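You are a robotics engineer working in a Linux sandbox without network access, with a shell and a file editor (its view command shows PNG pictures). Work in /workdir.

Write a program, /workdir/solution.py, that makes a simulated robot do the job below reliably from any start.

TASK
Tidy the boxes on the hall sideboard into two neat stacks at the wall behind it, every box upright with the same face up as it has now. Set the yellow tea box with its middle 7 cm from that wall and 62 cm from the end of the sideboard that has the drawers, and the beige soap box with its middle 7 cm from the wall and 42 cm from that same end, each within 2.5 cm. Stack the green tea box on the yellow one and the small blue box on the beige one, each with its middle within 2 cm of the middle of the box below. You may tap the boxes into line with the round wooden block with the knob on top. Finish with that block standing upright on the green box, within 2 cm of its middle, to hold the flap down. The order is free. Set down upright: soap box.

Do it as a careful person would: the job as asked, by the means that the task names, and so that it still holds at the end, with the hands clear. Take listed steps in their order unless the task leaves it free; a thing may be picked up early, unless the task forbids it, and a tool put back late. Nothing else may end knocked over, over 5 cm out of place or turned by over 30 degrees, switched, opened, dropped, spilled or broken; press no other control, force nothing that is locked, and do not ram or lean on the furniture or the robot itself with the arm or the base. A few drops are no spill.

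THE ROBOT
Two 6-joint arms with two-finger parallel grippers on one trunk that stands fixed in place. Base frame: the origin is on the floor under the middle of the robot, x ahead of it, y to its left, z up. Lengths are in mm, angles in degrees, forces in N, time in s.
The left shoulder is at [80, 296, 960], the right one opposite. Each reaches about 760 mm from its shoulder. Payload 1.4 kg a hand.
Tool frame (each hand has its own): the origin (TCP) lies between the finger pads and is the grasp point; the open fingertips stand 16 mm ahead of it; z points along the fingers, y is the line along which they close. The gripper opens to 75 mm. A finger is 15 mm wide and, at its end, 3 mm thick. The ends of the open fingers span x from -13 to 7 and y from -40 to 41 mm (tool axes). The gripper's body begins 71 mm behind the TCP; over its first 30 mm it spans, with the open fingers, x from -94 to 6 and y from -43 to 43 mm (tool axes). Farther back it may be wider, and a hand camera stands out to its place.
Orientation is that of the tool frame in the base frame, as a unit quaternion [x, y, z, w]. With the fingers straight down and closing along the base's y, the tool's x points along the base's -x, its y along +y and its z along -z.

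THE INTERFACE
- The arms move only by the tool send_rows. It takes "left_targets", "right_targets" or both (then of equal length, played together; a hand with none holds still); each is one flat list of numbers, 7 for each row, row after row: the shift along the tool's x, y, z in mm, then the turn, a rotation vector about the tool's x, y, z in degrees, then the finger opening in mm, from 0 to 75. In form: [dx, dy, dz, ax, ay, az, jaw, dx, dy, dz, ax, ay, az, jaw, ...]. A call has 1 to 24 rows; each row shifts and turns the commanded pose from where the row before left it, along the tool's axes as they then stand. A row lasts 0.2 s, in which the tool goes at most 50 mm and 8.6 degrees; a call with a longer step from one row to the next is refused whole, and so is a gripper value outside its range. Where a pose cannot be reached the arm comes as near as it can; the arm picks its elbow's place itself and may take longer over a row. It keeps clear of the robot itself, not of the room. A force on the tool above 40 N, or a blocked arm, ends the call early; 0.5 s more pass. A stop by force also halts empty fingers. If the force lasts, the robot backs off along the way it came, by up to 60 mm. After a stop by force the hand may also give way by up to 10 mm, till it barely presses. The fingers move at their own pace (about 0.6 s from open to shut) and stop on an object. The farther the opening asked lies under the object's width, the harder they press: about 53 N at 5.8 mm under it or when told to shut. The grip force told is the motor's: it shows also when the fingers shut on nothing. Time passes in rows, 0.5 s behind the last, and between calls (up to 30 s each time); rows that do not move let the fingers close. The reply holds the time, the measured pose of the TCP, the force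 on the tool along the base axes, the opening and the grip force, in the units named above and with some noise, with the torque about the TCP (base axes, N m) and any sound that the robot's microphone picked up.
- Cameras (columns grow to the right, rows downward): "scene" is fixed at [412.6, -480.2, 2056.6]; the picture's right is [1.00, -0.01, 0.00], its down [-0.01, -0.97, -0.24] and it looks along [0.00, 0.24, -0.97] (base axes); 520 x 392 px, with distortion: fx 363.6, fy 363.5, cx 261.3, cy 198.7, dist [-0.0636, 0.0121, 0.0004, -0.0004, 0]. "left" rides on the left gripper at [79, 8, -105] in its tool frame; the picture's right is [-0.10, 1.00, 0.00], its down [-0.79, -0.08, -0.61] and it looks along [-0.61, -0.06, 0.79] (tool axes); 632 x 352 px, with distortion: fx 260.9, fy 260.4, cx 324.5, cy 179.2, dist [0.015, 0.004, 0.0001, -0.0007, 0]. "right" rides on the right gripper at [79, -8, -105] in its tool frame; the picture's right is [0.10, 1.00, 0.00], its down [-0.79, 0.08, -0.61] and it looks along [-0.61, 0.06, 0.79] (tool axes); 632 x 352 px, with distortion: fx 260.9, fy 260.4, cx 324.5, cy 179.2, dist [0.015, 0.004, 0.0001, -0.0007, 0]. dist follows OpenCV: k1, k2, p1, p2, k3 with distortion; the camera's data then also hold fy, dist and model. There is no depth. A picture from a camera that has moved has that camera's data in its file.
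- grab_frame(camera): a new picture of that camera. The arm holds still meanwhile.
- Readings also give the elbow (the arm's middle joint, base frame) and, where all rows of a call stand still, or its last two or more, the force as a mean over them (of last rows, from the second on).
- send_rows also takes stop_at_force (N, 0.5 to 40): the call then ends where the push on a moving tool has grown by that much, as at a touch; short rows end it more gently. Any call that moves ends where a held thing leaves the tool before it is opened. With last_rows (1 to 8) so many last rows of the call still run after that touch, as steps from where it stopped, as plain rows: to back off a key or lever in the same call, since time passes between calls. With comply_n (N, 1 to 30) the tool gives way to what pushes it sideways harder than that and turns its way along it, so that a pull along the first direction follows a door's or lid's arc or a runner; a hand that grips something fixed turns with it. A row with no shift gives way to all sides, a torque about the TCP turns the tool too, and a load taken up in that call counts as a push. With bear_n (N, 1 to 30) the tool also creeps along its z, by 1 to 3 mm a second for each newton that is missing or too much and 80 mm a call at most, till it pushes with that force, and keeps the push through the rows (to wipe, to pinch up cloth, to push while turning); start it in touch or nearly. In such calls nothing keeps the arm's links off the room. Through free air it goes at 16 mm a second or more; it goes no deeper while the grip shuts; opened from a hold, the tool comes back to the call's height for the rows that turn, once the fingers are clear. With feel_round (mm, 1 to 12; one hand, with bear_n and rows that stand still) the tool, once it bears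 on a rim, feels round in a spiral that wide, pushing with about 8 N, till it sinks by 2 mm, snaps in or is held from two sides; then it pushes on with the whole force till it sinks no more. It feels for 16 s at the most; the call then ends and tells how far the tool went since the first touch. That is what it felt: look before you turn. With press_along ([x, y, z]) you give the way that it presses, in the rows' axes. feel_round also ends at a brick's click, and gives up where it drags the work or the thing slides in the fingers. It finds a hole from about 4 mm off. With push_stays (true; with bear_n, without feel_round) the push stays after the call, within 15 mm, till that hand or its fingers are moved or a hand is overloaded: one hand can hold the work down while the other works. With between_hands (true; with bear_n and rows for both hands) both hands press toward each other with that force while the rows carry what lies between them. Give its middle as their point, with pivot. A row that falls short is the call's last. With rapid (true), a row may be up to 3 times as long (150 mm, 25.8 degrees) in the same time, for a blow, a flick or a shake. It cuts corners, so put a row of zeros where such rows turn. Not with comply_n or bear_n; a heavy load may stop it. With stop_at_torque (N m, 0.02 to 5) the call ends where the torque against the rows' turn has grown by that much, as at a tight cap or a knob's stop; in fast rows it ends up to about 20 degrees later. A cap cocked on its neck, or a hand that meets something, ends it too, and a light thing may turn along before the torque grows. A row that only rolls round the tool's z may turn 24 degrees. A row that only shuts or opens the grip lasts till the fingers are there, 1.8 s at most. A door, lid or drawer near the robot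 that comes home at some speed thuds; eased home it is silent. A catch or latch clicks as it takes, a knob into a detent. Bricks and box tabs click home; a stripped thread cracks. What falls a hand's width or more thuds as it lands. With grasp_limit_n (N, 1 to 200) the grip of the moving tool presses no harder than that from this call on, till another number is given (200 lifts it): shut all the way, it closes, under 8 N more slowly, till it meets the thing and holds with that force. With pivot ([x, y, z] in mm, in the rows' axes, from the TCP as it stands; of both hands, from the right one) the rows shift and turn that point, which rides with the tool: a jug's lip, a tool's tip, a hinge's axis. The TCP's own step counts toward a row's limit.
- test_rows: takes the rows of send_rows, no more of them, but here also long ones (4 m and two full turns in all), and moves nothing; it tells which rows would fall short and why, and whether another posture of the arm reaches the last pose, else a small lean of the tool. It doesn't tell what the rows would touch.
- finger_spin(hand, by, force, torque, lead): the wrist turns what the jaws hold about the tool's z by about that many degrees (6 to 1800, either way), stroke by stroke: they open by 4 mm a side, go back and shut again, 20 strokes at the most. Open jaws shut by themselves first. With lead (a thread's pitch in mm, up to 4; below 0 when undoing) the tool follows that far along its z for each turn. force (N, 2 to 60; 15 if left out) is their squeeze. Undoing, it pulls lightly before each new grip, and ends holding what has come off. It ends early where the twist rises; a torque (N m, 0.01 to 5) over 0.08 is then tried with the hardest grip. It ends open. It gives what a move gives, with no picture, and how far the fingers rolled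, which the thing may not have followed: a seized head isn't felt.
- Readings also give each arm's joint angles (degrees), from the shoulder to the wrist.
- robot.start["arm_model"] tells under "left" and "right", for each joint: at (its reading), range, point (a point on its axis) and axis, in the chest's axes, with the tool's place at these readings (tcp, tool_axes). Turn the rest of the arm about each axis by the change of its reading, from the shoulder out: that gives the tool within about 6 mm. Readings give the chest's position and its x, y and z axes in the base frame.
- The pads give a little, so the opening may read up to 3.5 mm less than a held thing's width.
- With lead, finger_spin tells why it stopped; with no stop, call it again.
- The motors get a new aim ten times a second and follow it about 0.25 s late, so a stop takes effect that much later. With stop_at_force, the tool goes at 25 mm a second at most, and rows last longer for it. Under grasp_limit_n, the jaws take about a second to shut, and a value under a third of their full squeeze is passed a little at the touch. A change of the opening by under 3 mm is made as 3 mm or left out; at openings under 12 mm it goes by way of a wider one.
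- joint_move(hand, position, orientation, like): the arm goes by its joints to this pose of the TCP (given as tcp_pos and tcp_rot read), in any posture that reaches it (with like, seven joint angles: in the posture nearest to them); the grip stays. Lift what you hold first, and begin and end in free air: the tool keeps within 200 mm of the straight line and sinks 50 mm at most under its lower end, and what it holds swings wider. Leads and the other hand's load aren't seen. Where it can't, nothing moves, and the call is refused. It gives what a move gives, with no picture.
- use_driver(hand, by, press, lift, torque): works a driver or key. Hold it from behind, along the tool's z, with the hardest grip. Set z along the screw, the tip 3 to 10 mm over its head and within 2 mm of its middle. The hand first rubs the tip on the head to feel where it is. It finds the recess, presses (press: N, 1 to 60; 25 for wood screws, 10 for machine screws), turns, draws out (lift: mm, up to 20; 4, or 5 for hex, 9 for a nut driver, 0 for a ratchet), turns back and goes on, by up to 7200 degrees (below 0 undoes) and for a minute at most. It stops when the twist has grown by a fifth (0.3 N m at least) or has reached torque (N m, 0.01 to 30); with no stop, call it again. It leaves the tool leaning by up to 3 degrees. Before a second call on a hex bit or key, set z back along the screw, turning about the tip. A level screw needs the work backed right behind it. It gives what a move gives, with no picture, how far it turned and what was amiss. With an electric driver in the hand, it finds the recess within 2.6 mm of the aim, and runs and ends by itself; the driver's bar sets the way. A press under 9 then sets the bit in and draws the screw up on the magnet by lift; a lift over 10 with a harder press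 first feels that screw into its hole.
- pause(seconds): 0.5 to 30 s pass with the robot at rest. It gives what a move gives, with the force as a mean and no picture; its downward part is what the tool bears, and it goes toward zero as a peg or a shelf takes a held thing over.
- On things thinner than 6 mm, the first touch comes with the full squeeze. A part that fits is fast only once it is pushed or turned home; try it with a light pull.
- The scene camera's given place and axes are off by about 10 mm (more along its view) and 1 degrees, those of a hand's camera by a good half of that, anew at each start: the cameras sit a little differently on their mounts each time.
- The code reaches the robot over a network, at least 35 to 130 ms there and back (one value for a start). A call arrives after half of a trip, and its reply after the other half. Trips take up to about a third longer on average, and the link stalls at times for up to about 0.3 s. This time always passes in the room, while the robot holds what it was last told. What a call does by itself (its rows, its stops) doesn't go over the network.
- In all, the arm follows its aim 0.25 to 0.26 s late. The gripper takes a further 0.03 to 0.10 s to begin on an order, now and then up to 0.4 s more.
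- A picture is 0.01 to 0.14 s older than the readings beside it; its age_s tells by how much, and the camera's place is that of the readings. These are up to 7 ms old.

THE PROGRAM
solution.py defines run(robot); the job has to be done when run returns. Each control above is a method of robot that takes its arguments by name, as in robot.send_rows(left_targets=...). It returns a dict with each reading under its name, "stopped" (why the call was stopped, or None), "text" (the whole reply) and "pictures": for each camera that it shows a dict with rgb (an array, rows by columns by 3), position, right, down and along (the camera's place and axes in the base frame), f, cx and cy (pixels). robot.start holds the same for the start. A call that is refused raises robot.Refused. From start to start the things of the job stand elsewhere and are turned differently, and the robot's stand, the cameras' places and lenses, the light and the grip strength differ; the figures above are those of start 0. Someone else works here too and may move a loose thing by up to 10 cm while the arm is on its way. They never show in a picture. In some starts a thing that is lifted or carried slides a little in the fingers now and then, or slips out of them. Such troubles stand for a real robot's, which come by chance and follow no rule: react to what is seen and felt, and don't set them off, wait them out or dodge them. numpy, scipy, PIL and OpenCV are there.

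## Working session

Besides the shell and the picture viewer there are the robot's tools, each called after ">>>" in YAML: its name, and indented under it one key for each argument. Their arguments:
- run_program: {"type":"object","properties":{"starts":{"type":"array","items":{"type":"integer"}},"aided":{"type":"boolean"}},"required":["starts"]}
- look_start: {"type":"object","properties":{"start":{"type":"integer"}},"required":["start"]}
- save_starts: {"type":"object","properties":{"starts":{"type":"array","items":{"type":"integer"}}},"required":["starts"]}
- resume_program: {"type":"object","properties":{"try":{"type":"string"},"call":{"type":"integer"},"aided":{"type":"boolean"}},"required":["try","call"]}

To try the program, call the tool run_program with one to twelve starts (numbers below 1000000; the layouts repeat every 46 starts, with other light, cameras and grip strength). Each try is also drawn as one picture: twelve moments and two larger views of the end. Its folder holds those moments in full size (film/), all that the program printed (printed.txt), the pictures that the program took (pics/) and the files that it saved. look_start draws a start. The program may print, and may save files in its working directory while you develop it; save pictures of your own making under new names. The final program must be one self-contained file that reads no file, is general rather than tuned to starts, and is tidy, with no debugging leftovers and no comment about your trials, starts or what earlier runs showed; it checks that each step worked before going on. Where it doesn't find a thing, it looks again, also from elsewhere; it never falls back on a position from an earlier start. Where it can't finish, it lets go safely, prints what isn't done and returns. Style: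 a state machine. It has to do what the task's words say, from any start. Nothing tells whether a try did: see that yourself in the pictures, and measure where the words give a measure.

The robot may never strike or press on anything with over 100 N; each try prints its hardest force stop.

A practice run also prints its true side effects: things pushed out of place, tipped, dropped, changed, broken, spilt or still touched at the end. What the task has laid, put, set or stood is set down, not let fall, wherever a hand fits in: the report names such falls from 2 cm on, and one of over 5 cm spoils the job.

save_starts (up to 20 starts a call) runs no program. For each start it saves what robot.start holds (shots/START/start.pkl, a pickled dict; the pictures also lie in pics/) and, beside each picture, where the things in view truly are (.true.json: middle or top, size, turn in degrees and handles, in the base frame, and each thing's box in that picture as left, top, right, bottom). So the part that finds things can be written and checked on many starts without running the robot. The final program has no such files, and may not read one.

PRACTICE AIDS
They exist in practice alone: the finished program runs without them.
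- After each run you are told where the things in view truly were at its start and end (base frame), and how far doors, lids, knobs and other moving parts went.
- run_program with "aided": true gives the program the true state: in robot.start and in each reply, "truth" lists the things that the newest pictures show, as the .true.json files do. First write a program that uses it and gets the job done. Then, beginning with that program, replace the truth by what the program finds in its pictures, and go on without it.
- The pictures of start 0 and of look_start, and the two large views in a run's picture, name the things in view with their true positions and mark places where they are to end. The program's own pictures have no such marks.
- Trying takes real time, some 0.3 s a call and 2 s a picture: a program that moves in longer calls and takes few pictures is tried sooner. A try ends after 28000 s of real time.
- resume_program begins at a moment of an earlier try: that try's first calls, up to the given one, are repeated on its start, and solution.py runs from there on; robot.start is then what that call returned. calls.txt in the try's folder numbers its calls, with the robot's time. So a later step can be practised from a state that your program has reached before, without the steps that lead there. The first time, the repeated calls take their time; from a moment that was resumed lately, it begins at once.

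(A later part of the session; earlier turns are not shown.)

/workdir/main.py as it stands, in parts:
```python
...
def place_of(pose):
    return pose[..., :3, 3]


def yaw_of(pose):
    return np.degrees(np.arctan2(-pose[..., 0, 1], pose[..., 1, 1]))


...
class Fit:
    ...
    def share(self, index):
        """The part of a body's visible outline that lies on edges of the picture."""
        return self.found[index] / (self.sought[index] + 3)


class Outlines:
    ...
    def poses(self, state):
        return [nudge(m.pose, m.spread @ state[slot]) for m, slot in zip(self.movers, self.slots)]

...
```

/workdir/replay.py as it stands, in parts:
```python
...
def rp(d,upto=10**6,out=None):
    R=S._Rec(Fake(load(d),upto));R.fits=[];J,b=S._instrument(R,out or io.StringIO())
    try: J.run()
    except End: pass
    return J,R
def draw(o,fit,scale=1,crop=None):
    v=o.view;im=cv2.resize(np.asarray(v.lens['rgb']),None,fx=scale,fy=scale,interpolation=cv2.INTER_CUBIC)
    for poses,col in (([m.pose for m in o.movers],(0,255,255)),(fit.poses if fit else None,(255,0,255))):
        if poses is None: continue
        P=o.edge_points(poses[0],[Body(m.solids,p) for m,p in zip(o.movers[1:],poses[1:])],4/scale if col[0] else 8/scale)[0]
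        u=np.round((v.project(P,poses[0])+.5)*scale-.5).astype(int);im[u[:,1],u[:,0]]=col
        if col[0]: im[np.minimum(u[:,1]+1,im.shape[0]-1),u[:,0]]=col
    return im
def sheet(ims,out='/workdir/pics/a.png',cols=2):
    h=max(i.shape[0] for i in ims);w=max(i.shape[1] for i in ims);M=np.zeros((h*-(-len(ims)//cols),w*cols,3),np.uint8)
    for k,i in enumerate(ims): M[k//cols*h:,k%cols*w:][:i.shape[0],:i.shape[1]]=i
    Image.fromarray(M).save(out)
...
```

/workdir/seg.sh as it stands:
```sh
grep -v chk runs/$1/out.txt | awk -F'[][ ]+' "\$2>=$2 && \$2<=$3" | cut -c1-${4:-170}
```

>>> run_program:
  starts: [102,103,104,105,106,107,108,109,110,111,112,113]
  aided: true

```text
start 102: the program ran to its end; ended at 436 s after 257 calls; force stops 0; side effects: none; picture: runs/019_start102/film.png
truly, at the start (base frame, mm): camomile box middle [451.0, -263.0, 926.0], turned -180.0 degrees; hall sideboard top [530.0, -50.0, 890.0], turned -180.0 degrees; mint tea box middle [459.0, -130.0, 926.0], turned -180.0 degrees; laundry soap bar middle [391.0, 181.0, 920.0], turned -90.0 degrees; dye box middle [460.0, 208.0, 940.0], turned -90.0 degrees; grater pusher middle [401.0, -24.0, 941.0], turned -87.0 degrees; hall bulb drawer middle [465.0, 250.0, 731.0], slid to 0.0 (shut 0.0, open 210.0); hall cupboard right door middle [356.0, -452.0, 482.0], turned to 0.0 degrees (shut 0.0, open 105.0); hall linen drawer middle [465.0, 250.0, 498.0], slid to 0.0 (shut 0.0, open 210.0)
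truly, at the end (base frame, mm): camomile box middle [677.0, -110.0, 926.0], turned -179.0 degrees; hall sideboard top [530.0, -50.0, 890.0], turned -180.0 degrees; mint tea box middle [677.0, -111.0, 998.0], turned -180.0 degrees; laundry soap bar middle [681.0, 88.0, 920.0], turned -1.0 degrees; dye box middle [679.0, 85.0, 1000.0], turned -1.0 degrees; grater pusher middle [679.0, -111.0, 1085.0], turned -85.0 degrees; hall bulb drawer middle [465.0, 250.0, 731.0], slid to 0.0 (shut 0.0, open 210.0)
truly, parts that move: hall bulb drawer slides from 0 (shut) to 210 (open) mm: 0 at the start, 0 to 0 on the way, 0 at the end; hall cupboard right door turns from 0 (shut) to 105 (open) degrees: 0 at the start, 0 to 0 on the way, 0 at the end; hall linen drawer slides from 0 (shut) to 210 (open) mm: 0 at the start, 0 to 0 on the way, 0 at the end
blue* soap blue bloc* gree* yell gree bloc t=435.6

start 103: the program ran to its end; ended at 430 s after 277 calls; force stops 0; side effects: none; picture: runs/019_start103/film.png
truly, at the start (base frame, mm): camomile box middle [480.0, -201.0, 926.0], turned -180.0 degrees; hall sideboard top [530.0, 0.0, 890.0], turned -180.0 degrees; mint tea box middle [477.0, -90.0, 926.0], turned -180.0 degrees; laundry soap bar middle [584.0, 179.0, 920.0], turned -90.0 degrees; dye box middle [475.0, 264.0, 940.0], turned -90.0 degrees; grater pusher middle [548.0, 15.0, 941.0], turned 117.0 degrees; hall bulb drawer middle [465.0, 300.0, 731.0], slid to 0.0 (shut 0.0, open 210.0); moth paper box middle [423.0, -259.0, 560.0], turned -92.0 degrees; moth paper box middle [482.0, -254.0, 560.0], turned -91.0 degrees; hall linen drawer middle [465.0, 300.0, 498.0], slid to 0.0 (shut 0.0, open 210.0); hall cupboard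 left door middle [356.0, -102.0, 482.0], turned to 0.0 degrees (shut 0.0, open 105.0); hall cupboard right door middle [356.0, -402.0, 482.0], turned to 0.0 degrees (shut 0.0, open 105.0)
truly, at the end (base frame, mm): camomile box middle [674.0, -60.0, 926.0], turned -179.0 degrees; hall sideboard top [530.0, 0.0, 890.0], turned -180.0 degrees; mint tea box middle [674.0, -62.0, 998.0], turned -179.0 degrees; laundry soap bar middle [670.0, 142.0, 920.0], turned 1.0 degrees; dye box middle [670.0, 140.0, 1000.0], turned 1.0 degrees; grater pusher middle [675.0, -64.0, 1085.0], turned 114.0 degrees; hall bulb drawer middle [465.0, 300.0, 731.0], slid to 0.0 (shut 0.0, open 210.0)
truly, parts that move: hall bulb drawer slides from 0 (shut) to 210 (open) mm: 0 at the start, 0 to 0 on the way, 0 at the end; hall linen drawer slides from 0 (shut) to 210 (open) mm: 0 at the start, 0 to 0 on the way, 0 at the end; hall cupboard left door turns from 0 (shut) to 105 (open) degrees: 0 at the start, 0 to 0 on the way, 0 at the end; hall cupboard right door turns from 0 (shut) to 105 (open) degrees: 0 at the start, 0 to 0 on the way, 0 at the end; hall light switch turns from -8 (shut) to 8 (open) degrees: 8 at the start, 8 to 8 on the way, 8 at the end
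soap* soap blue* blue gree* SLID@139[-2.7 10.   0.8] yell gree bloc* bloc t=429.9

start 104: the program ran to its end; ended at 460 s after 276 calls; force stops 0; side effects: none; picture: runs/019_start104/film.png
truly, at the start (base frame, mm): camomile box middle [475.0, -260.0, 926.0], turned -180.0 degrees; hall sideboard top [530.0, -100.0, 890.0], turned -180.0 degrees; mint tea box middle [482.0, -158.0, 926.0], turned -180.0 degrees; laundry soap bar middle [530.0, 164.0, 920.0], turned -90.0 degrees; dye box middle [462.0, 169.0, 940.0], turned -90.0 degrees; grater pusher middle [491.0, -30.0, 941.0], turned -144.0 degrees; hall bulb drawer middle [465.0, 200.0, 731.0], slid to 0.0 (shut 0.0, open 210.0); hall cupboard right door middle [356.0, -502.0, 482.0], turned to 0.0 degrees (shut 0.0, open 105.0); hall linen drawer middle [465.0, 200.0, 498.0], slid to 0.0 (shut 0.0, open 210.0)
truly, at the end (base frame, mm): camomile box middle [676.0, -156.0, 926.0], turned -178.0 degrees; hall sideboard top [530.0, -100.0, 890.0], turned -180.0 degrees; mint tea box middle [675.0, -159.0, 998.0], turned -178.0 degrees; laundry soap bar middle [679.0, 41.0, 920.0], turned 0.0 degrees; dye box middle [677.0, 40.0, 1000.0], turned 2.0 degrees; grater pusher middle [676.0, -160.0, 1085.0], turned -142.0 degrees
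truly, parts that move: hall bulb drawer slides from 0 (shut) to 210 (open) mm: 0 at the start, 0 to 0 on the way, 0 at the end; hall cupboard right door turns from 0 (shut) to 105 (open) degrees: 0 at the start, 0 to 0 on the way, 0 at the end; hall linen drawer slides from 0 (shut) to 210 (open) mm: 0 at the start, 0 to 0 on the way, 0 at the end
blue* soap* soap blue gree* yell gree bloc* bloc t=460.2

start 105: the program ran to its end; ended at 500 s after 290 calls; force stops 0; side effects: none; picture: runs/019_start105/film.png
truly, at the start (base frame, mm): camomile box middle [469.0, -259.0, 926.0], turned -180.0 degrees; hall sideboard top [530.0, -100.0, 890.0], turned -180.0 degrees; mint tea box middle [470.0, -180.0, 926.0], turned -180.0 degrees; laundry soap bar middle [439.0, 51.0, 920.0], turned -90.0 degrees; dye box middle [462.0, 168.0, 940.0], turned -90.0 degrees; grater pusher middle [405.0, -91.0, 941.0], turned 38.0 degrees; hall bulb drawer middle [465.0, 200.0, 731.0], slid to 0.0 (shut 0.0, open 210.0); hall cupboard right door middle [356.0, -502.0, 482.0], turned to 0.0 degrees (shut 0.0, open 105.0); hall linen drawer middle [465.0, 200.0, 498.0], slid to 0.0 (shut 0.0, open 210.0)
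truly, at the end (base frame, mm): camomile box middle [676.0, -160.0, 926.0], turned -179.0 degrees; hall sideboard top [530.0, -100.0, 890.0], turned -180.0 degrees; mint tea box middle [678.0, -159.0, 998.0], turned -179.0 degrees; laundry soap bar middle [678.0, 43.0, 920.0], turned 0.0 degrees; dye box middle [678.0, 45.0, 1000.0], turned 0.0 degrees; grater pusher middle [681.0, -158.0, 1085.0], turned 66.0 degrees; hall bulb drawer middle [465.0, 200.0, 731.0], slid to 0.0 (shut 0.0, open 210.0)
truly, parts that move: hall bulb drawer slides from 0 (shut) to 210 (open) mm: 0 at the start, 0 to 0 on the way, 0 at the end; hall cupboard right door turns from 0 (shut) to 105 (open) degrees: 0 at the start, 0 to 0 on the way, 0 at the end; hall linen drawer slides from 0 (shut) to 210 (open) mm: 0 at the start, 0 to 0 on the way, 0 at the end
blue* SLID@39[ 4.3 16.5  1.2] soap blue SLID@94[-0.8  7.4 -1.5] bloc* gree* yell gree bloc MOVED@219 (approach>WITHDRAW@219) bloc* bloc t=499.5

start 106: the program ran to its end; ended at 451 s after 282 calls; force stops 0; side effects: none; picture: runs/019_start106/film.png
truly, at the start (base frame, mm): camomile box middle [470.0, -173.0, 926.0], turned -180.0 degrees; hall sideboard top [530.0, 0.0, 890.0], turned -180.0 degrees; mint tea box middle [485.0, -96.0, 926.0], turned -180.0 degrees; laundry soap bar middle [561.0, 159.0, 920.0], turned -90.0 degrees; dye box middle [478.0, 262.0, 940.0], turned -90.0 degrees; grater pusher middle [531.0, 9.0, 941.0], turned 51.0 degrees; hall bulb drawer middle [465.0, 300.0, 731.0], slid to 0.0 (shut 0.0, open 210.0); moth paper box middle [423.0, -259.0, 560.0], turned -92.0 degrees; moth paper box middle [482.0, -254.0, 560.0], turned -91.0 degrees; hall linen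 drawer middle [465.0, 300.0, 498.0], slid to 0.0 (shut 0.0, open 210.0); hall cupboard left door middle [356.0, -102.0, 482.0], turned to 0.0 degrees (shut 0.0, open 105.0); hall cupboard right door middle [356.0, -402.0, 482.0], turned to 0.0 degrees (shut 0.0, open 105.0)
truly, at the end (base frame, mm): camomile box middle [676.0, -60.0, 926.0], turned -177.0 degrees; hall sideboard top [530.0, 0.0, 890.0], turned -180.0 degrees; mint tea box middle [675.0, -62.0, 998.0], turned -177.0 degrees; laundry soap bar middle [683.0, 137.0, 920.0], turned 1.0 degrees; dye box middle [680.0, 135.0, 1000.0], turned 1.0 degrees; grater pusher middle [676.0, -62.0, 1085.0], turned 56.0 degrees
truly, parts that move: hall bulb drawer slides from 0 (shut) to 210 (open) mm: 0 at the start, 0 to 0 on the way, 0 at the end; hall linen drawer slides from 0 (shut) to 210 (open) mm: 0 at the start, 0 to 0 on the way, 0 at the end; hall cupboard left door turns from 0 (shut) to 105 (open) degrees: 0 at the start, 0 to 0 on the way, 0 at the end; hall cupboard right door turns from 0 (shut) to 105 (open) degrees: 0 at the start, 0 to 0 on the way, 0 at the end; hall light switch turns from -8 (shut) to 8 (open) degrees: 8 at the start, 8 to 8 on the way, 8 at the end
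soap* soap blue* blue gree* yell gree bloc* bloc t=450.5

start 107: the program ran to its end; ended at 518 s after 295 calls; force stops 0; side effects: none; picture: runs/019_start107/film.png
truly, at the start (base frame, mm): camomile box middle [479.0, -156.0, 926.0], turned -180.0 degrees; hall sideboard top [530.0, 0.0, 890.0], turned -180.0 degrees; mint tea box middle [457.0, -67.0, 926.0], turned -180.0 degrees; laundry soap bar middle [556.0, 177.0, 920.0], turned -90.0 degrees; dye box middle [476.0, 279.0, 940.0], turned -90.0 degrees; grater pusher middle [356.0, 126.0, 941.0], turned -5.0 degrees; hall bulb drawer middle [465.0, 300.0, 731.0], slid to 0.0 (shut 0.0, open 210.0); moth paper box middle [423.0, -259.0, 560.0], turned -92.0 degrees; moth paper box middle [482.0, -254.0, 560.0], turned -91.0 degrees; hall linen drawer middle [465.0, 300.0, 498.0], slid to 0.0 (shut 0.0, open 210.0); hall cupboard left door middle [356.0, -102.0, 482.0], turned to 0.0 degrees (shut 0.0, open 105.0); hall cupboard right door middle [356.0, -402.0, 482.0], turned to 0.0 degrees (shut 0.0, open 105.0)
truly, at the end (base frame, mm): camomile box middle [678.0, -58.0, 926.0], turned -180.0 degrees; hall sideboard top [530.0, 0.0, 890.0], turned -180.0 degrees; mint tea box middle [678.0, -58.0, 998.0], turned -179.0 degrees; laundry soap bar middle [682.0, 137.0, 920.0], turned 0.0 degrees; dye box middle [680.0, 137.0, 1000.0], turned 0.0 degrees; grater pusher middle [678.0, -58.0, 1085.0], turned -39.0 degrees
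truly, parts that move: hall bulb drawer slides from 0 (shut) to 210 (open) mm: 0 at the start, 0 to 0 on the way, 0 at the end; hall linen drawer slides from 0 (shut) to 210 (open) mm: 0 at the start, 0 to 0 on the way, 0 at the end; hall cupboard left door turns from 0 (shut) to 105 (open) degrees: 0 at the start, 0 to 0 on the way, 0 at the end; hall cupboard right door turns from 0 (shut) to 105 (open) degrees: 0 at the start, 0 to 0 on the way, 0 at the end; hall light switch turns from -8 (shut) to 8 (open) degrees: 8 at the start, 8 to 8 on the way, 8 at the end
soap* soap MOVED@55 (approach>WITHDRAW@55) soap MOVED@62 (approach>WITHDRAW@62) soap MOVED@69 (approach>WITHDRAW@69) soap MOVED@76 (approach>WITHDRAW@76) soap MOVED@83 (approach>WITHDRAW@83) soap blue* blue gree* SLID@185[ 0.  11.2 -0.4] yell gree bloc t=517.5

start 108: the program ran to its end; ended at 472 s after 285 calls; force stops 0; side effects: none; picture: runs/019_start108/film.png
truly, at the start (base frame, mm): camomile box middle [459.0, -216.0, 926.0], turned -180.0 degrees; hall sideboard top [530.0, 0.0, 890.0], turned -180.0 degrees; mint tea box middle [485.0, -78.0, 926.0], turned -180.0 degrees; laundry soap bar middle [567.0, 76.0, 920.0], turned -90.0 degrees; dye box middle [477.0, 262.0, 940.0], turned -90.0 degrees; grater pusher middle [430.0, -2.0, 941.0], turned 92.0 degrees; hall bulb drawer middle [465.0, 300.0, 731.0], slid to 0.0 (shut 0.0, open 210.0); moth paper box middle [423.0, -259.0, 560.0], turned -92.0 degrees; moth paper box middle [482.0, -254.0, 560.0], turned -91.0 degrees; hall linen drawer middle [465.0, 300.0, 498.0], slid to 0.0 (shut 0.0, open 210.0); hall cupboard left door middle [356.0, -102.0, 482.0], turned to 0.0 degrees (shut 0.0, open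 105.0); hall cupboard right door middle [356.0, -402.0, 482.0], turned to 0.0 degrees (shut 0.0, open 105.0)
truly, at the end (base frame, mm): camomile box middle [676.0, -62.0, 926.0], turned -179.0 degrees; hall sideboard top [530.0, 0.0, 890.0], turned -180.0 degrees; mint tea box middle [667.0, -61.0, 998.0], turned -180.0 degrees; laundry soap bar middle [681.0, 136.0, 920.0], turned 0.0 degrees; dye box middle [683.0, 134.0, 1000.0], turned 0.0 degrees; grater pusher middle [666.0, -62.0, 1085.0], turned 69.0 degrees
truly, parts that move: hall bulb drawer slides from 0 (shut) to 210 (open) mm: 0 at the start, 0 to 0 on the way, 0 at the end; hall linen drawer slides from 0 (shut) to 210 (open) mm: 0 at the start, 0 to 0 on the way, 0 at the end; hall cupboard left door turns from 0 (shut) to 105 (open) degrees: 0 at the start, 0 to 0 on the way, 0 at the end; hall cupboard right door turns from 0 (shut) to 105 (open) degrees: 0 at the start, 0 to 0 on the way, 0 at the end; hall light switch turns from -8 (shut) to 8 (open) degrees: 8 at the start, 8 to 8 on the way, 8 at the end
soap* soap blue* blue bloc* gree* yell gree SLID@228[ 4.2 26.2  0.3] bloc t=472.2

start 109: the program ran to its end; ended at 445 s after 276 calls; force stops 0; side effects: none; picture: runs/019_start109/film.png
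truly, at the start (base frame, mm): camomile box middle [488.0, -273.0, 926.0], turned -180.0 degrees; hall sideboard top [530.0, -100.0, 890.0], turned -180.0 degrees; mint tea box middle [457.0, -182.0, 926.0], turned -180.0 degrees; laundry soap bar middle [541.0, 142.0, 920.0], turned -90.0 degrees; dye box middle [475.0, 144.0, 940.0], turned -90.0 degrees; grater pusher middle [412.0, -84.0, 941.0], turned 173.0 degrees; hall bulb drawer middle [465.0, 200.0, 731.0], slid to 0.0 (shut 0.0, open 210.0); hall linen drawer middle [465.0, 200.0, 498.0], slid to 0.0 (shut 0.0, open 210.0); hall cupboard right door middle [356.0, -502.0, 482.0], turned to 0.0 degrees (shut 0.0, open 105.0); hall cupboard left door middle [356.0, -202.0, 482.0], turned to 0.0 degrees (shut 0.0, open 105.0)
truly, at the end (base frame, mm): camomile box middle [681.0, -161.0, 926.0], turned -179.0 degrees; hall sideboard top [530.0, -100.0, 890.0], turned -180.0 degrees; mint tea box middle [681.0, -160.0, 998.0], turned -178.0 degrees; laundry soap bar middle [678.0, 41.0, 920.0], turned 0.0 degrees; dye box middle [675.0, 40.0, 1000.0], turned 0.0 degrees; grater pusher middle [681.0, -162.0, 1085.0], turned 151.0 degrees
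truly, parts that move: hall bulb drawer slides from 0 (shut) to 210 (open) mm: 0 at the start, 0 to 0 on the way, 0 at the end; hall linen drawer slides from 0 (shut) to 210 (open) mm: 0 at the start, 0 to 0 on the way, 0 at the end; hall cupboard right door turns from 0 (shut) to 105 (open) degrees: 0 at the start, 0 to 0 on the way, 0 at the end; hall cupboard left door turns from 0 (shut) to 105 (open) degrees: 0 at the start, 0 to 0 on the way, 0 at the end
blue* soap* soap blue gree* yell gree bloc (grasp>RELEASE@229) bloc t=444.5

start 110: the program ran to its end; ended at 377 s after 231 calls; force stops 0; side effects: none; picture: runs/019_start110/film.png
truly, at the start (base frame, mm): camomile box middle [454.0, -87.0, 926.0], turned -180.0 degrees; hall sideboard top [530.0, 100.0, 890.0], turned -180.0 degrees; mint tea box middle [462.0, 46.0, 926.0], turned -180.0 degrees; laundry soap bar middle [523.0, 173.0, 920.0], turned -90.0 degrees; dye box middle [451.0, 377.0, 940.0], turned -90.0 degrees; grater pusher middle [370.0, 139.0, 941.0], turned 52.0 degrees; hall bulb drawer middle [465.0, 400.0, 731.0], slid to 0.0 (shut 0.0, open 210.0); hall cupboard right door middle [356.0, -302.0, 482.0], turned to 0.0 degrees (shut 0.0, open 105.0); hall linen drawer middle [465.0, 400.0, 498.0], slid to 0.0 (shut 0.0, open 210.0)
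truly, at the end (base frame, mm): camomile box middle [675.0, 37.0, 926.0], turned 179.0 degrees; hall sideboard top [530.0, 100.0, 890.0], turned -180.0 degrees; mint tea box middle [674.0, 36.0, 998.0], turned 180.0 degrees; laundry soap bar middle [676.0, 243.0, 920.0], turned 0.0 degrees; dye box middle [677.0, 241.0, 1000.0], turned -179.0 degrees; grater pusher middle [675.0, 37.0, 1085.0], turned 92.0 degrees; hall bulb drawer middle [465.0, 400.0, 731.0], slid to 0.0 (shut 0.0, open 210.0)
truly, parts that move: hall bulb drawer slides from 0 (shut) to 210 (open) mm: 0 at the start, 0 to 0 on the way, 0 at the end; hall cupboard right door turns from 0 (shut) to 105 (open) degrees: 0 at the start, 0 to 0 on the way, 0 at the end; hall linen drawer slides from 0 (shut) to 210 (open) mm: 0 at the start, 0 to 0 on the way, 0 at the end; hall light switch turns from -8 (shut) to 8 (open) degrees: 8 at the start, 8 to 8 on the way, 8 at the end
soap MOVED@22 (approach>WITHDRAW@22) soap blue* blue gree* yell gree bloc t=376.5

start 111: the program ran to its end; ended at 482 s after 280 calls; force stops 0; side effects: none; picture: runs/019_start111/film.png
truly, at the start (base frame, mm): camomile box middle [466.0, -275.0, 926.0], turned -180.0 degrees; hall sideboard top [530.0, -100.0, 890.0], turned -180.0 degrees; mint tea box middle [465.0, -178.0, 926.0], turned -180.0 degrees; laundry soap bar middle [528.0, -75.0, 920.0], turned -90.0 degrees; dye box middle [462.0, 173.0, 940.0], turned -90.0 degrees; grater pusher middle [456.0, 39.0, 941.0], turned 6.0 degrees; hall bulb drawer middle [465.0, 200.0, 731.0], slid to 0.0 (shut 0.0, open 210.0); hall cupboard right door middle [356.0, -502.0, 482.0], turned to 0.0 degrees (shut 0.0, open 105.0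); hall linen drawer middle [465.0, 200.0, 498.0], slid to 0.0 (shut 0.0, open 210.0)
truly, at the end (base frame, mm): camomile box middle [678.0, -159.0, 926.0], turned -179.0 degrees; hall sideboard top [530.0, -100.0, 890.0], turned -180.0 degrees; mint tea box middle [680.0, -161.0, 998.0], turned -179.0 degrees; laundry soap bar middle [681.0, 39.0, 920.0], turned 0.0 degrees; dye box middle [681.0, 39.0, 1000.0], turned 0.0 degrees; grater pusher middle [682.0, -162.0, 1085.0], turned -73.0 degrees
truly, parts that move: hall bulb drawer slides from 0 (shut) to 210 (open) mm: 0 at the start, 0 to 0 on the way, 0 at the end; hall cupboard right door turns from 0 (shut) to 105 (open) degrees: 0 at the start, 0 to 0 on the way, 0 at the end; hall linen drawer slides from 0 (shut) to 210 (open) mm: 0 at the start, 0 to 0 on the way, 0 at the end
soap SLID@32[ 2.3 20.  -1.2] blue* bloc* blue SLID@115[-2.4 16.5  0.3] bloc* gree* yell gree bloc t=482.1

start 112: the program ran to its end; ended at 465 s after 275 calls; force stops 0; side effects: none; picture: runs/019_start112/film.png
truly, at the start (base frame, mm): camomile box middle [478.0, -207.0, 926.0], turned -180.0 degrees; hall sideboard top [530.0, 0.0, 890.0], turned -180.0 degrees; mint tea box middle [488.0, -44.0, 926.0], turned -180.0 degrees; laundry soap bar middle [569.0, 181.0, 920.0], turned -90.0 degrees; dye box middle [475.0, 264.0, 940.0], turned -90.0 degrees; grater pusher middle [368.0, 99.0, 941.0], turned 37.0 degrees; hall bulb drawer middle [465.0, 300.0, 731.0], slid to 0.0 (shut 0.0, open 210.0); moth paper box middle [423.0, -259.0, 560.0], turned -92.0 degrees; moth paper box middle [482.0, -254.0, 560.0], turned -91.0 degrees; hall linen drawer middle [465.0, 300.0, 498.0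], slid to 0.0 (shut 0.0, open 210.0); hall cupboard left door middle [356.0, -102.0, 482.0], turned to 0.0 degrees (shut 0.0, open 105.0); hall cupboard right door middle [356.0, -402.0, 482.0], turned to 0.0 degrees (shut 0.0, open 105.0)
truly, at the end (base frame, mm): camomile box middle [679.0, -59.0, 926.0], turned -180.0 degrees; hall sideboard top [530.0, 0.0, 890.0], turned -180.0 degrees; mint tea box middle [677.0, -58.0, 998.0], turned -179.0 degrees; laundry soap bar middle [679.0, 140.0, 920.0], turned 0.0 degrees; dye box middle [680.0, 140.0, 1000.0], turned 0.0 degrees; grater pusher middle [679.0, -58.0, 1085.0], turned 20.0 degrees
truly, parts that move: hall bulb drawer slides from 0 (shut) to 210 (open) mm: 0 at the start, 0 to 0 on the way, 0 at the end; hall linen drawer slides from 0 (shut) to 210 (open) mm: 0 at the start, 0 to 0 on the way, 0 at the end; hall cupboard left door turns from 0 (shut) to 105 (open) degrees: 0 at the start, 0 to 0 on the way, 0 at the end; hall cupboard right door turns from 0 (shut) to 105 (open) degrees: 0 at the start, 0 to 0 on the way, 0 at the end
soap* soap blue* blue gree* yell bloc* gree bloc t=465.0

start 113: the program ran to its end; ended at 466 s after 286 calls; force stops 0; side effects: none; picture: runs/019_start113/film.png
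truly, at the start (base frame, mm): camomile box middle [481.0, -218.0, 926.0], turned -180.0 degrees; hall sideboard top [530.0, 0.0, 890.0], turned -180.0 degrees; mint tea box middle [466.0, -50.0, 926.0], turned -180.0 degrees; laundry soap bar middle [593.0, 146.0, 920.0], turned -90.0 degrees; dye box middle [485.0, 249.0, 940.0], turned -90.0 degrees; grater pusher middle [440.0, 48.0, 941.0], turned -26.0 degrees; hall bulb drawer middle [465.0, 300.0, 731.0], slid to 0.0 (shut 0.0, open 210.0); moth paper box middle [423.0, -259.0, 560.0], turned -92.0 degrees; moth paper box middle [482.0, -254.0, 560.0], turned -91.0 degrees; hall linen drawer middle [465.0, 300.0, 498.0], slid to 0.0 (shut 0.0, open 210.0); hall cupboard left door middle [356.0, -102.0, 482.0], turned to 0.0 degrees (shut 0.0, open 105.0); hall cupboard right door middle [356.0, -402.0, 482.0], turned to 0.0 degrees (shut 0.0, open 105.0)
truly, at the end (base frame, mm): camomile box middle [680.0, -60.0, 926.0], turned -179.0 degrees; hall sideboard top [530.0, 0.0, 890.0], turned -180.0 degrees; mint tea box middle [682.0, -63.0, 998.0], turned -179.0 degrees; laundry soap bar middle [678.0, 139.0, 920.0], turned 0.0 degrees; dye box middle [676.0, 138.0, 1000.0], turned -1.0 degrees; grater pusher middle [682.0, -64.0, 1085.0], turned -40.0 degrees
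truly, parts that move: hall bulb drawer slides from 0 (shut) to 210 (open) mm: 0 at the start, 0 to 0 on the way, 0 at the end; hall linen drawer slides from 0 (shut) to 210 (open) mm: 0 at the start, 0 to 0 on the way, 0 at the end; hall cupboard left door turns from 0 (shut) to 105 (open) degrees: 0 at the start, 0 to 0 on the way, 0 at the end; hall cupboard right door turns from 0 (shut) to 105 (open) degrees: 0 at the start, 0 to 0 on the way, 0 at the end; hall light switch turns from -8 (shut) to 8 (open) degrees: 8 at the start, 8 to 8 on the way, 8 at the end
soap* soap blue* blue bloc* gree* yell gree bloc t=466.4
```

```bash
cd /workdir && awk -F'[][ ]+' '$2>=44 && $2<=92' runs/019_start107/out.txt | grep -v ' go ' | cut -c1-230; echo; ./seg.sh 019_start109 220 240 200
```

```text
[ 45  78.8] SET_DOWN -> RELEASE 
[ 48  83.5]    loc l sc0.90 n211 soap0.89 e[-1.3  1.9  0. ] y0 tilt 0/0
[ 48  83.5] RELEASE -> WITHDRAW 
[ 50  88.3] WITHDRAW -> SURVEY 
[ 51  88.3]    chk bloc 0.69 0.0 [357.4 117.2 890. ]
[ 51  88.3] SURVEY -> CHOOSE soap e[-1.2  1.2  0. ] y0 tilt 0/0 | blue e[-1.8 -0.6  0. ] y-0 tilt 0/0 | yell e[-0.7  0.2  0. ] y-0 tilt 0/0 | gree e[-1.4  0.2  0. ] y-0 tilt 0/0 | bloc e[-2.4  0.3  0. ] y0 tilt 0/0
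[ 51  88.3] CHOOSE -> APPROACH soap:l p42 b10 h30 s-0 [575.6 101.2 890. ]>[679.8 131.  890. ] z18 c4
[ 53  93.7]    chk bloc 0.0 1.0 [357.4 117.2 890. ]
[ 53  93.7]    chk soap 0.68 0.45 [575.8 100.  890. ]
[ 55  96.5]    chk bloc 0.0 1.0 [357.4 117.2 890. ]
[ 55  96.5]    chk soap 0.59 0.41 [575.8 100.  890. ]
[ 55  96.5]    MOVED soap e[ 162.5 -670.     0. ] y-80 tilt 0/0 | blue e[-1.8 -0.6  0. ] y-0 tilt 0/0 | yell e[-0.7  0.2  0. ] y-0 tilt 0/0 | gree e[-1.4  0.2  0. ] y-0 tilt 0/0 | bloc e[-2.4  0.3  0. ] y0 tilt 0/0
[ 55  96.5] APPROACH -> WITHDRAW 
[ 57 102.2] WITHDRAW -> SURVEY 
[ 58 102.2]    chk bloc 0.7 0.0 [357.3 117.2 890. ]
[ 58 102.2]    chk soap 0.6 0.0 [ 740.2 -570.7  890. ]
[ 58 102.2] SURVEY -> CHOOSE soap e[-1.2  1.   0. ] y-0 tilt 0/0 | blue e[-1.6 -0.5  0. ] y-1 tilt 0/0 | yell e[-0.8  0.2  0. ] y-0 tilt 0/0 | gree e[-1.5  0.2  0. ] y-0 tilt 0/0 | bloc e[-2.5  0.2  0. ] y0 tilt 0/0
[ 58 102.2] CHOOSE -> APPROACH soap:l p42 b10 h30 s-0 [575.6 101.  890. ]>[679.8 131.  890. ] z18 c4
[ 60 107.5]    chk bloc 0.0 1.0 [357.3 117.2 890. ]
[ 60 107.5]    chk soap 0.69 0.41 [575.9  99.8 890. ]
[ 62 110.1]    chk bloc 0.0 1.0 [357.3 117.2 890. ]
[ 62 110.1]    chk soap 0.6 0.41 [575.7 100.1 890. ]
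[ 62 110.1]    MOVED soap e[ 162.8 -670.1    0. ] y-80 tilt 0/0 | blue e[-1.6 -0.5  0. ] y-1 tilt 0/0 | yell e[-0.8  0.2  0. ] y-0 tilt 0/0 | gree e[-1.5  0.2  0. ] y-0 tilt 0/0 | bloc e[-2.5  0.2  0. ] y0 tilt 0/0
[ 62 110.1] APPROACH -> WITHDRAW 
[ 64 115.6] WITHDRAW -> SURVEY 
[ 65 115.6]    chk bloc 0.7 0.0 [357.3 117.2 890. ]
[ 65 115.6]    chk soap 0.59 0.0 [ 740.3 -570.8  890. ]
[ 65 115.6] SURVEY -> CHOOSE soap e[-1.3  1.1  0. ] y0 tilt 0/0 | blue e[-1.7 -0.5  0. ] y-1 tilt 0/0 | yell e[-0.8  0.2  0. ] y-0 tilt 0/0 | gree e[-1.5  0.2  0. ] y-0 tilt 0/0 | bloc e[-2.5  0.3  0. ] y0 tilt 0/0
[ 65 115.6] CHOOSE -> APPROACH soap:l p42 b10 h30 s-0 [575.6 101.  890. ]>[679.8 131.  890. ] z18 c4
[ 67 121.1]    chk bloc 0.0 1.0 [357.3 117.2 890. ]
[ 69 123.8]    chk bloc 0.0 1.0 [357.3 117.2 890. ]
[ 69 123.8]    chk soap 0.59 0.41 [575.7 100.1 890. ]
[ 69 123.8]    MOVED soap e[ 162.6 -670.     0. ] y-80 tilt 0/0 | blue e[-1.7 -0.5  0. ] y-1 tilt 0/0 | yell e[-0.8  0.2  0. ] y-0 tilt 0/0 | gree e[-1.5  0.2  0. ] y-0 tilt 0/0 | bloc e[-2.5  0.3  0. ] y0 tilt 0/0
[ 69 123.8] APPROACH -> WITHDRAW 
[ 71 129.3] WITHDRAW -> SURVEY 
[ 72 129.3]    chk bloc 0.69 0.0 [357.2 117.3 890. ]
[ 72 129.3]    chk soap 0.6 0.0 [ 740.2 -570.8  890. ]
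[ 72 129.3] SURVEY -> CHOOSE soap e[-1.2  1.1  0. ] y0 tilt 0/0 | blue e[-1.7 -0.5  0. ] y-1 tilt 0/0 | yell e[-0.8  0.2  0. ] y-0 tilt 0/0 | gree e[-1.5  0.2  0. ] y-0 tilt 0/0 | bloc e[-2.6  0.3  0. ] y0 tilt 0/0
[ 72 129.3] CHOOSE -> APPROACH soap:l p42 b10 h30 s-0 [575.6 101.  890. ]>[679.8 131.  890. ] z18 c4
[ 74 134.7]    chk bloc 0.0 1.0 [357.2 117.3 890. ]
[ 74 134.7]    chk soap 0.66 0.41 [575.8  99.8 890. ]
[ 76 137.6]    chk bloc 0.0 1.0 [357.2 117.3 890. ]
[ 76 137.6]    chk soap 0.6 0.41 [575.8 100.4 890. ]
[ 76 137.6]    MOVED soap e[ 162.6 -670.1    0. ] y-80 tilt 0/0 | blue e[-1.7 -0.5  0. ] y-1 tilt 0/0 | yell e[-0.8  0.2  0. ] y-0 tilt 0/0 | gree e[-1.5  0.2  0. ] y-0 tilt 0/0 | bloc e[-2.6  0.3  0. ] y0 tilt 0/0
[ 76 137.6] APPROACH -> WITHDRAW 
[ 78 143.0] WITHDRAW -> SURVEY 
[ 79 143.0]    chk bloc 0.69 0.0 [357.2 117.1 890. ]
[ 79 143.0]    chk soap 0.59 0.0 [ 740.2 -570.7  890. ]
[ 79 143.0] SURVEY -> CHOOSE soap e[-1.2  1.1  0. ] y0 tilt 0/0 | blue e[-1.6 -0.6  0. ] y-1 tilt 0/0 | yell e[-0.8  0.2  0. ] y-0 tilt 0/0 | gree e[-1.4  0.3  0. ] y-0 tilt 0/0 | bloc e[-2.6  0.1  0. ] y0 tilt 0/0
[ 79 143.0] CHOOSE -> APPROACH soap:l p42 b10 h30 s-0 [575.6 101.  890. ]>[679.8 131.  890. ] z18 c4
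[ 81 148.9]    chk bloc 0.0 1.0 [357.2 117.1 890. ]
[ 81 148.9]    chk soap 0.67 0.41 [575.8  99.9 890. ]
[ 83 151.7]    chk bloc 0.0 1.0 [357.2 117.1 890. ]
[ 83 151.7]    chk soap 0.58 0.41 [575.8 100.1 890. ]
[ 83 151.7]    MOVED soap e[ 162.5 -669.9    0. ] y-80 tilt 0/0 | blue e[-1.6 -0.6  0. ] y-1 tilt 0/0 | yell e[-0.8  0.2  0. ] y-0 tilt 0/0 | gree e[-1.4  0.3  0. ] y-0 tilt 0/0 | bloc e[-2.6  0.1  0. ] y0 tilt 0/0
[ 83 151.7] APPROACH -> WITHDRAW 
[ 85 157.3] WITHDRAW -> SURVEY 
[ 86 157.3]    chk bloc 0.69 0.0 [357.2 117.1 890. ]
[ 86 157.3]    chk soap 0.59 0.0 [ 740.3 -570.6  890. ]
[ 86 157.3] SURVEY -> CHOOSE soap e[-1.3  1.   0. ] y-0 tilt 0/0 | blue e[-1.7 -0.6  0. ] y-1 tilt 0/0 | yell e[-0.8  0.2  0. ] y-0 tilt 0/0 | gree e[-1.5  0.1  0. ] y-0 tilt 0/0 | bloc e[-2.6  0.2  0. ] y0 tilt 0/0
[ 86 157.3] CHOOSE -> APPROACH soap:l p42 b10 h30 s-0 [575.5 101.  890. ]>[679.8 131.  890. ] z18 c4
[ 88 163.3]    chk bloc 0.0 1.0 [357.2 117.1 890. ]
[ 90 166.4]    chk bloc 0.0 1.0 [357.2 117.1 890. ]
[ 90 166.4]    chk soap 0.6 0.41 [575.8 100.1 890. ]
[ 90 166.4] APPROACH -> ALIGN 
[ 91 166.4]    loc l sc0.86 n217 soap0.80 e[-0.7  1.   0. ] y-0 tilt 0/0

[221 361.3]    go r 6 [ 336.7 -115.3  975.4] err [-2.1 -0.5 -3.3] F [0.3, -1.2, -0.7] w 74.4 0.1
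[223 363.8]    go r 6 [ 337.4 -114.8  930.8] err [-1.3  0.  -0.8] F [2.3, 0.7, -1.3] w 74.4 0.0
[224 363.8] APPROACH -> ALIGN 
[225 363.8]    loc r sc0.91 n345 yell0.83 gree0.85 bloc0.83 e[-1.8  0.4  0. ] y0 tilt 0/0
[226 366.6]    go r 5 [ 346.5 -110.3  927. ] err [-1.   0.  -0.9] F [0.6, 1.3, -2.1] w 74.4 0.1
[227 366.6]    loc r sc0.90 n337 yell0.77 gree0.85 bloc0.79 e[-1.7  0.1  0. ] y0 tilt 0/0
[227 366.6] ALIGN -> GRASP 
[228 369.2]    go r 8 [395.7 -85.4 909.3] err [-1.   0.1 -0.7] F [-1.1, -0.5, 0.6] w 74.4 0.1
[229 369.2]    loc r sc0.80 n195 bloc0.24 e[-1.7  0.1  0. ] y0 tilt 0/0
[229 369.2] GRASP -> RELEASE 
[230 370.6]    go r 2 [394.6 -85.2 909.6] err [-0.9  0.1 -0.6] F [-1.2, 0.0, 0.1] w 74.4 0.0
[231 373.0]    go r 9 [ 336.  -115.7  932.3] err [ 0.6 -0.1  1.1] F [1.0, -1.3, -0.8] w 74.4 0.0
[232 373.0]    loc r sc0.90 n354 yell0.81 gree0.85 bloc0.80 e[-3.6  0.3  0. ] y0 tilt 0/0
[232 373.0] RELEASE -> WITHDRAW 
[233 376.2]    go r 11 [ 256.5 -300.  1080.9] err [-1.1  0.6  1.1] F [0.1, 1.2, -0.8] w 74.4 0.1
[234 377.0] WITHDRAW -> SURVEY 
[235 377.0] SURVEY -> CHOOSE soap e[1.6 0.7 0. ] y0 tilt 0/0 | blue e[0.4 0.6 0. ] y-3 tilt 0/0 | yell e[0.1 0.7 0. ] y-0 tilt 0/0 | gree e[-0.   0.3  0. ] y1 tilt 0/0 | bloc e[-0.6  1.1  0. ] y0 tilt
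[235 377.0] CHOOSE -> APPROACH bloc:r p18 b0 h20 s-0 [397.8 -84.5 890. ]>[ 666.3 -161.3 1034. ] z18 c4
[236 383.3]    go r 9 [ 339.5 -112.8 1069.8] err [ 2.1 -0.2 -3.1] F [-0.6, -0.5, -0.7] w 74.4 0.1
[238 385.9]    go r 6 [ 337.4 -112.8 1023.2] err [-0.  -0.2 -2.7] F [0.5, -0.6, -1.2] w 74.4 0.0
[240 388.5]    go r 6 [ 335.1 -112.5  977.5] err [-2.3 -0.  -1.2] F [-4.0, -2.1, -2.3] w 74.4 0.1
```

```bash
cd /workdir && ./seg.sh 019_start108 212 285 200 | grep -v ' go '; cat replay.py | head -50
```

```text
[216 358.2] APPROACH -> ALIGN 
[217 358.2]    loc r sc0.78 n399 soap0.81 blue0.78 yell0.73 gree0.96 bloc0.62 e[-1.7  0.8  0. ] y1 tilt 0/0
[219 360.7]    loc r sc0.83 n363 blue0.87 yell0.71 gree0.97 bloc0.64 e[-2.2  1.   0. ] y1 tilt 0/0
[219 360.7] ALIGN -> GRASP 
[221 363.6]    loc r sc0.94 n231 yell0.80 gree0.96 e[-3.8  0.8  0. ] y0 tilt 0/0
[223 367.6] GRASP -> LIFT 
[224 369.4] LIFT -> CARRY 
[225 369.4]    held sc0.32 n226 [-0.3 -0.1 -0.1 -0.   1.7 -0.5]
[226 369.4]    loc r sc0.89 n96 yell0.86 e[-3.5  2.1  1.7] y-0 tilt 2/0
[226 369.4]    correct [2.3 0.1 0. ]
[227 374.8] CARRY -> CARRY True e[-63.9 112.5 -44.4] y-0 tilt 2/0 [675.8 -66.7 962. ] grip[-28.1  -0.1  35.9] p28
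[228 374.8]    held sc0.20 n243 [ 4.2 -0.3 26.2 -0.2  0.3  0.1]
[229 374.8]    loc r sc0.84 n195 soap0.70 blue0.93 e[ 2.4  1.4 -1.4] y1 tilt 0/0
[229 374.8]    correct [-0.6 -0.8  0. ]
[230 379.3] CARRY -> CARRY True e[ -0.4  -0.7 -26.5] y-0 tilt 0/0 [675.8 -66.7 962. ] grip[-23.9  -0.4  62.1] p29
[231 379.3]    held sc0.54 n138 [ 0.1  0.  -0.  -0.   0.1  0.1]
[232 379.3]    loc r sc0.84 n180 soap0.70 blue0.95 e[ 3.1 -0.4  0.6] y-0 tilt 0/0
[232 379.3]    correct [-0.6 -0.5  0. ]
[233 383.6] CARRY -> CARRY True e[-137.3   -2.2   -4.7] y1 tilt 0/1 [671.8 -66.7 962. ] grip[-23.9  -0.3  62.1] p29
[234 383.6]    held sc0.56 n140 [-0.  -0.   0.1  0.  -0.1 -0. ]
[235 383.6]    loc r sc0.78 n61 soap0.65 blue0.93 e[ 2.8 -0.8 -0.5] y1 tilt 0/1
[235 383.6]    correct [-1.3  1.1  0. ]
[235 383.6] CARRY -> SET_DOWN True e[2.1 0.5 0.3] y1 tilt 0/1 [671.8 -66.7 962. ] grip[-23.9  -0.3  62.1] p29
[237 389.2] SET_DOWN -> RELEASE 
[240 393.0]    loc r sc0.82 n242 soap0.86 blue0.94 gree0.74 e[ 3. -1.  0.] y-1 tilt 0/0
[240 393.0] RELEASE -> WITHDRAW 
[242 397.9] WITHDRAW -> SURVEY 
[243 397.9] SURVEY -> CHOOSE soap e[ 0.3 -1.1  0. ] y0 tilt 0/0 | blue e[0.4 1.1 0. ] y-1 tilt 0/0 | yell e[-2.9  0.4  0. ] y-0 tilt 0/0 | gree e[0.7 0.7 0. ] y1 tilt 0/0 | bloc e[-0.1  0.7  0. ] y0 t
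[243 397.9] CHOOSE -> APPROACH bloc:l p15 b0 h20 s0 [408.6 222.6 890. ]>[ 666.3  -65.4 1034. ] z18 c7
[253 418.7] APPROACH -> ALIGN 
[254 418.7]    loc l sc0.83 n277 soap0.79 yell0.50 gree0.94 bloc0.83 e[-2.9 -1.6  0. ] y0 tilt 0/0
[256 421.2]    loc l sc0.85 n282 soap0.67 yell0.48 gree0.94 bloc0.84 e[-3.5 -1.7  0. ] y0 tilt 0/0
[256 421.2] ALIGN -> GRASP 
[258 423.9]    loc l sc0.80 n126 bloc0.82 e[-2.7 -1.8  0. ] y0 tilt 0/0
[259 426.3] GRASP -> LIFT 
[260 428.1] LIFT -> CARRY 
[261 428.1]    held sc0.17 n195 [-0.4 -0.  -0.6  0.1 -1.1  0.4]
[262 428.1]    loc l sc0.74 n116 blue0.59 gree0.84 e[-2.1 -3.1  0.8] y0 tilt 1/1
[264 438.0] CARRY -> CARRY True e[-161.2  234.7 -144.8] y-0 tilt 2/1 [ 667.4  -66.9 1034. ] grip[ 0.4 -0.  19.8] p14
[265 438.0]    held sc0.19 n208 [-0.7 -0.   0.1 -0.1  1.2  0.1]
[266 438.0]    loc l sc0.82 n91 gree0.93 e[-0.2  2.3  2.4] y0 tilt 1/1
[267 442.9] CARRY -> CARRY True e[-97.   53.1  -0.1] y0 tilt 1/0 [ 667.5  -66.9 1034. ] grip[-0.3 -0.  19.9] p15
[268 442.9]    held sc0.21 n204 [ 0.   0.1 -0.   0.2  0.   0.1]
[269 442.9]    loc l sc0.88 n126 gree0.93 e[ 1.7 -1.4  1.3] y0 tilt 0/0
[269 442.9] CARRY -> SET_DOWN True e[ 1.8 -0.8  0.9] y0 tilt 0/0 [ 667.5  -67.3 1034. ] grip[-0.3  0.1 19.9] p15
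[271 449.2] SET_DOWN -> RELEASE 
[274 452.8]    loc l sc0.88 n224 gree0.96 bloc0.83 e[-1.2  0.4  0. ] y0 tilt 0/0
[274 452.8] RELEASE -> WITHDRAW 
[276 458.0] WITHDRAW -> SURVEY 
[277 458.0] SURVEY -> CHOOSE soap e[0.4 0.5 0. ] y0 tilt 0/0 | blue e[-0.3  1.2  0. ] y-1 tilt 0/0 | yell e[-2.  1.  0.] y-1 tilt 0/0 | gree e[ 1.2 -1.6  0. ] y1 tilt 0/0 | bloc e[1.9 1.8 0. ] y0 tilt
[277 458.0] CHOOSE -> VERIFY 
[279 461.0]    loc l sc0.87 n179 blue0.92 gree0.93 bloc0.86 [ 0.4  0.2  0.8  2.   0.2 -3.  14.  -3.9 -1.3 -3.6 -0.7 -1.8  0.2 -1.9  0.7 -0.1 -0.3  0.3]
[283 468.0]    loc r sc0.82 n171 soap0.30 blue0.92 gree0.92 bloc0.88 [ 1.1  0.2  0.8 -1.3  3.   0.3  4.3  0.1 -1.1 -4.9 -4.  -5.1 -3.2  5.3  3.1 -0.5 -0.7 -0.2]
[285 472.2] VERIFY -> DONE 
"""replay a logged try through the current code; rp(dir, upto) -> job, recorder"""
import sys,pickle,io
import solution as S
from solution import *
from PIL import Image
def load(d):
    log=pickle.load(open(f'/workdir/runs/{d}/log.pkl','rb'))
    for n,k,r in log:
        for c,p in (r.get('pictures') or {}).items(): p['rgb']=cv2.imdecode(p['rgb'],1)
    return log
class End(BaseException): pass
class Fake:
    class Refused(Exception): pass
    def __init__(s,log,upto): s.log=log;s.start=log[0][2];s.i=0;s.upto=min(upto,len(log)-1)
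    def __getattr__(s,n):
        def g(**k):
            s.i+=1
            if s.i>s.upto or s.log[s.i][0]!=n or k.get('camera')!=s.log[s.i][1].get('camera'): raise End()
            if 'refused' in s.log[s.i][2]: raise s.Refused()
            return s.log[s.i][2]
        return g
def rp(d,upto=10**6,out=None):
    R=S._Rec(Fake(load(d),upto));R.fits=[];J,b=S._instrument(R,out or io.StringIO())
    try: J.run()
    except End: pass
    return J,R
def draw(o,fit,scale=1,crop=None):
    v=o.view;im=cv2.resize(np.asarray(v.lens['rgb']),None,fx=scale,fy=scale,interpolation=cv2.INTER_CUBIC)
    for poses,col in (([m.pose for m in o.movers],(0,255,255)),(fit.poses if fit else None,(255,0,255))):
        if poses is None: continue
        P=o.edge_points(poses[0],[Body(m.solids,p) for m,p in zip(o.movers[1:],poses[1:])],4/scale if col[0] else 8/scale)[0]
        u=np.round((v.project(P,poses[0])+.5)*scale-.5).astype(int);im[u[:,1],u[:,0]]=col
        if col[0]: im[np.minimum(u[:,1]+1,im.shape[0]-1),u[:,0]]=col
    return im
def sheet(ims,out='/workdir/pics/a.png',cols=2):
    h=max(i.shape[0] for i in ims);w=max(i.shape[1] for i in ims);M=np.zeros((h*-(-len(ims)//cols),w*cols,3),np.uint8)
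    for k,i in enumerate(ims): M[k//cols*h:,k%cols*w:][:i.shape[0],:i.shape[1]]=i
    Image.fromarray(M).save(out)
if __name__=='__main__':
    want=sys.argv[2:];J,R=rp(sys.argv[1],max(int(w.split(':')[0]) for w in want));ims=[]
    for w in want:
        c,*tag=w.split(':');F=[f for f in R.fits if f[0]==int(c) and (not tag or f[1]==tag[0])]
        if F: im=draw(*F[0][2:]);cv2.putText(im,w,(5,im.shape[0]-8),0,.6,(255,0,0),2);ims.append(im)
    sheet(ims)
```

```bash
cd /workdir && cat > /tmp/g.py <<'E'
from replay import *
J,R=rp('019_start107',55)
F=[f for f in R.fits if f[0]==55 and f[1]=='chk']
ims=[]
for f in F:
    o,fit=f[2:]
    if fit is not None: print(place_of(fit.poses[1]),yaw_of(fit.poses[1]),fit.share(0),fit.sought)
v=F[0][2].view
g=[f for f in F if f[3] is not None and f[3].poses[1][1,3]<-500][0]
sheet([draw(*g[2:],scale=3)],cols=1)
E
OMP_NUM_THREADS=1 PYTHONPATH=. python /tmp/g.py
```

```text
Traceback (most recent call last):
  File "/tmp/g.py", line 1, in <module>
    from replay import *
  File "/workdir/replay.py", line 3, in <module>
    import solution as S
  File "/workdir/solution.py", line 13, in <module>
    import cv2
ModuleNotFoundError: No module named 'cv2'
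```

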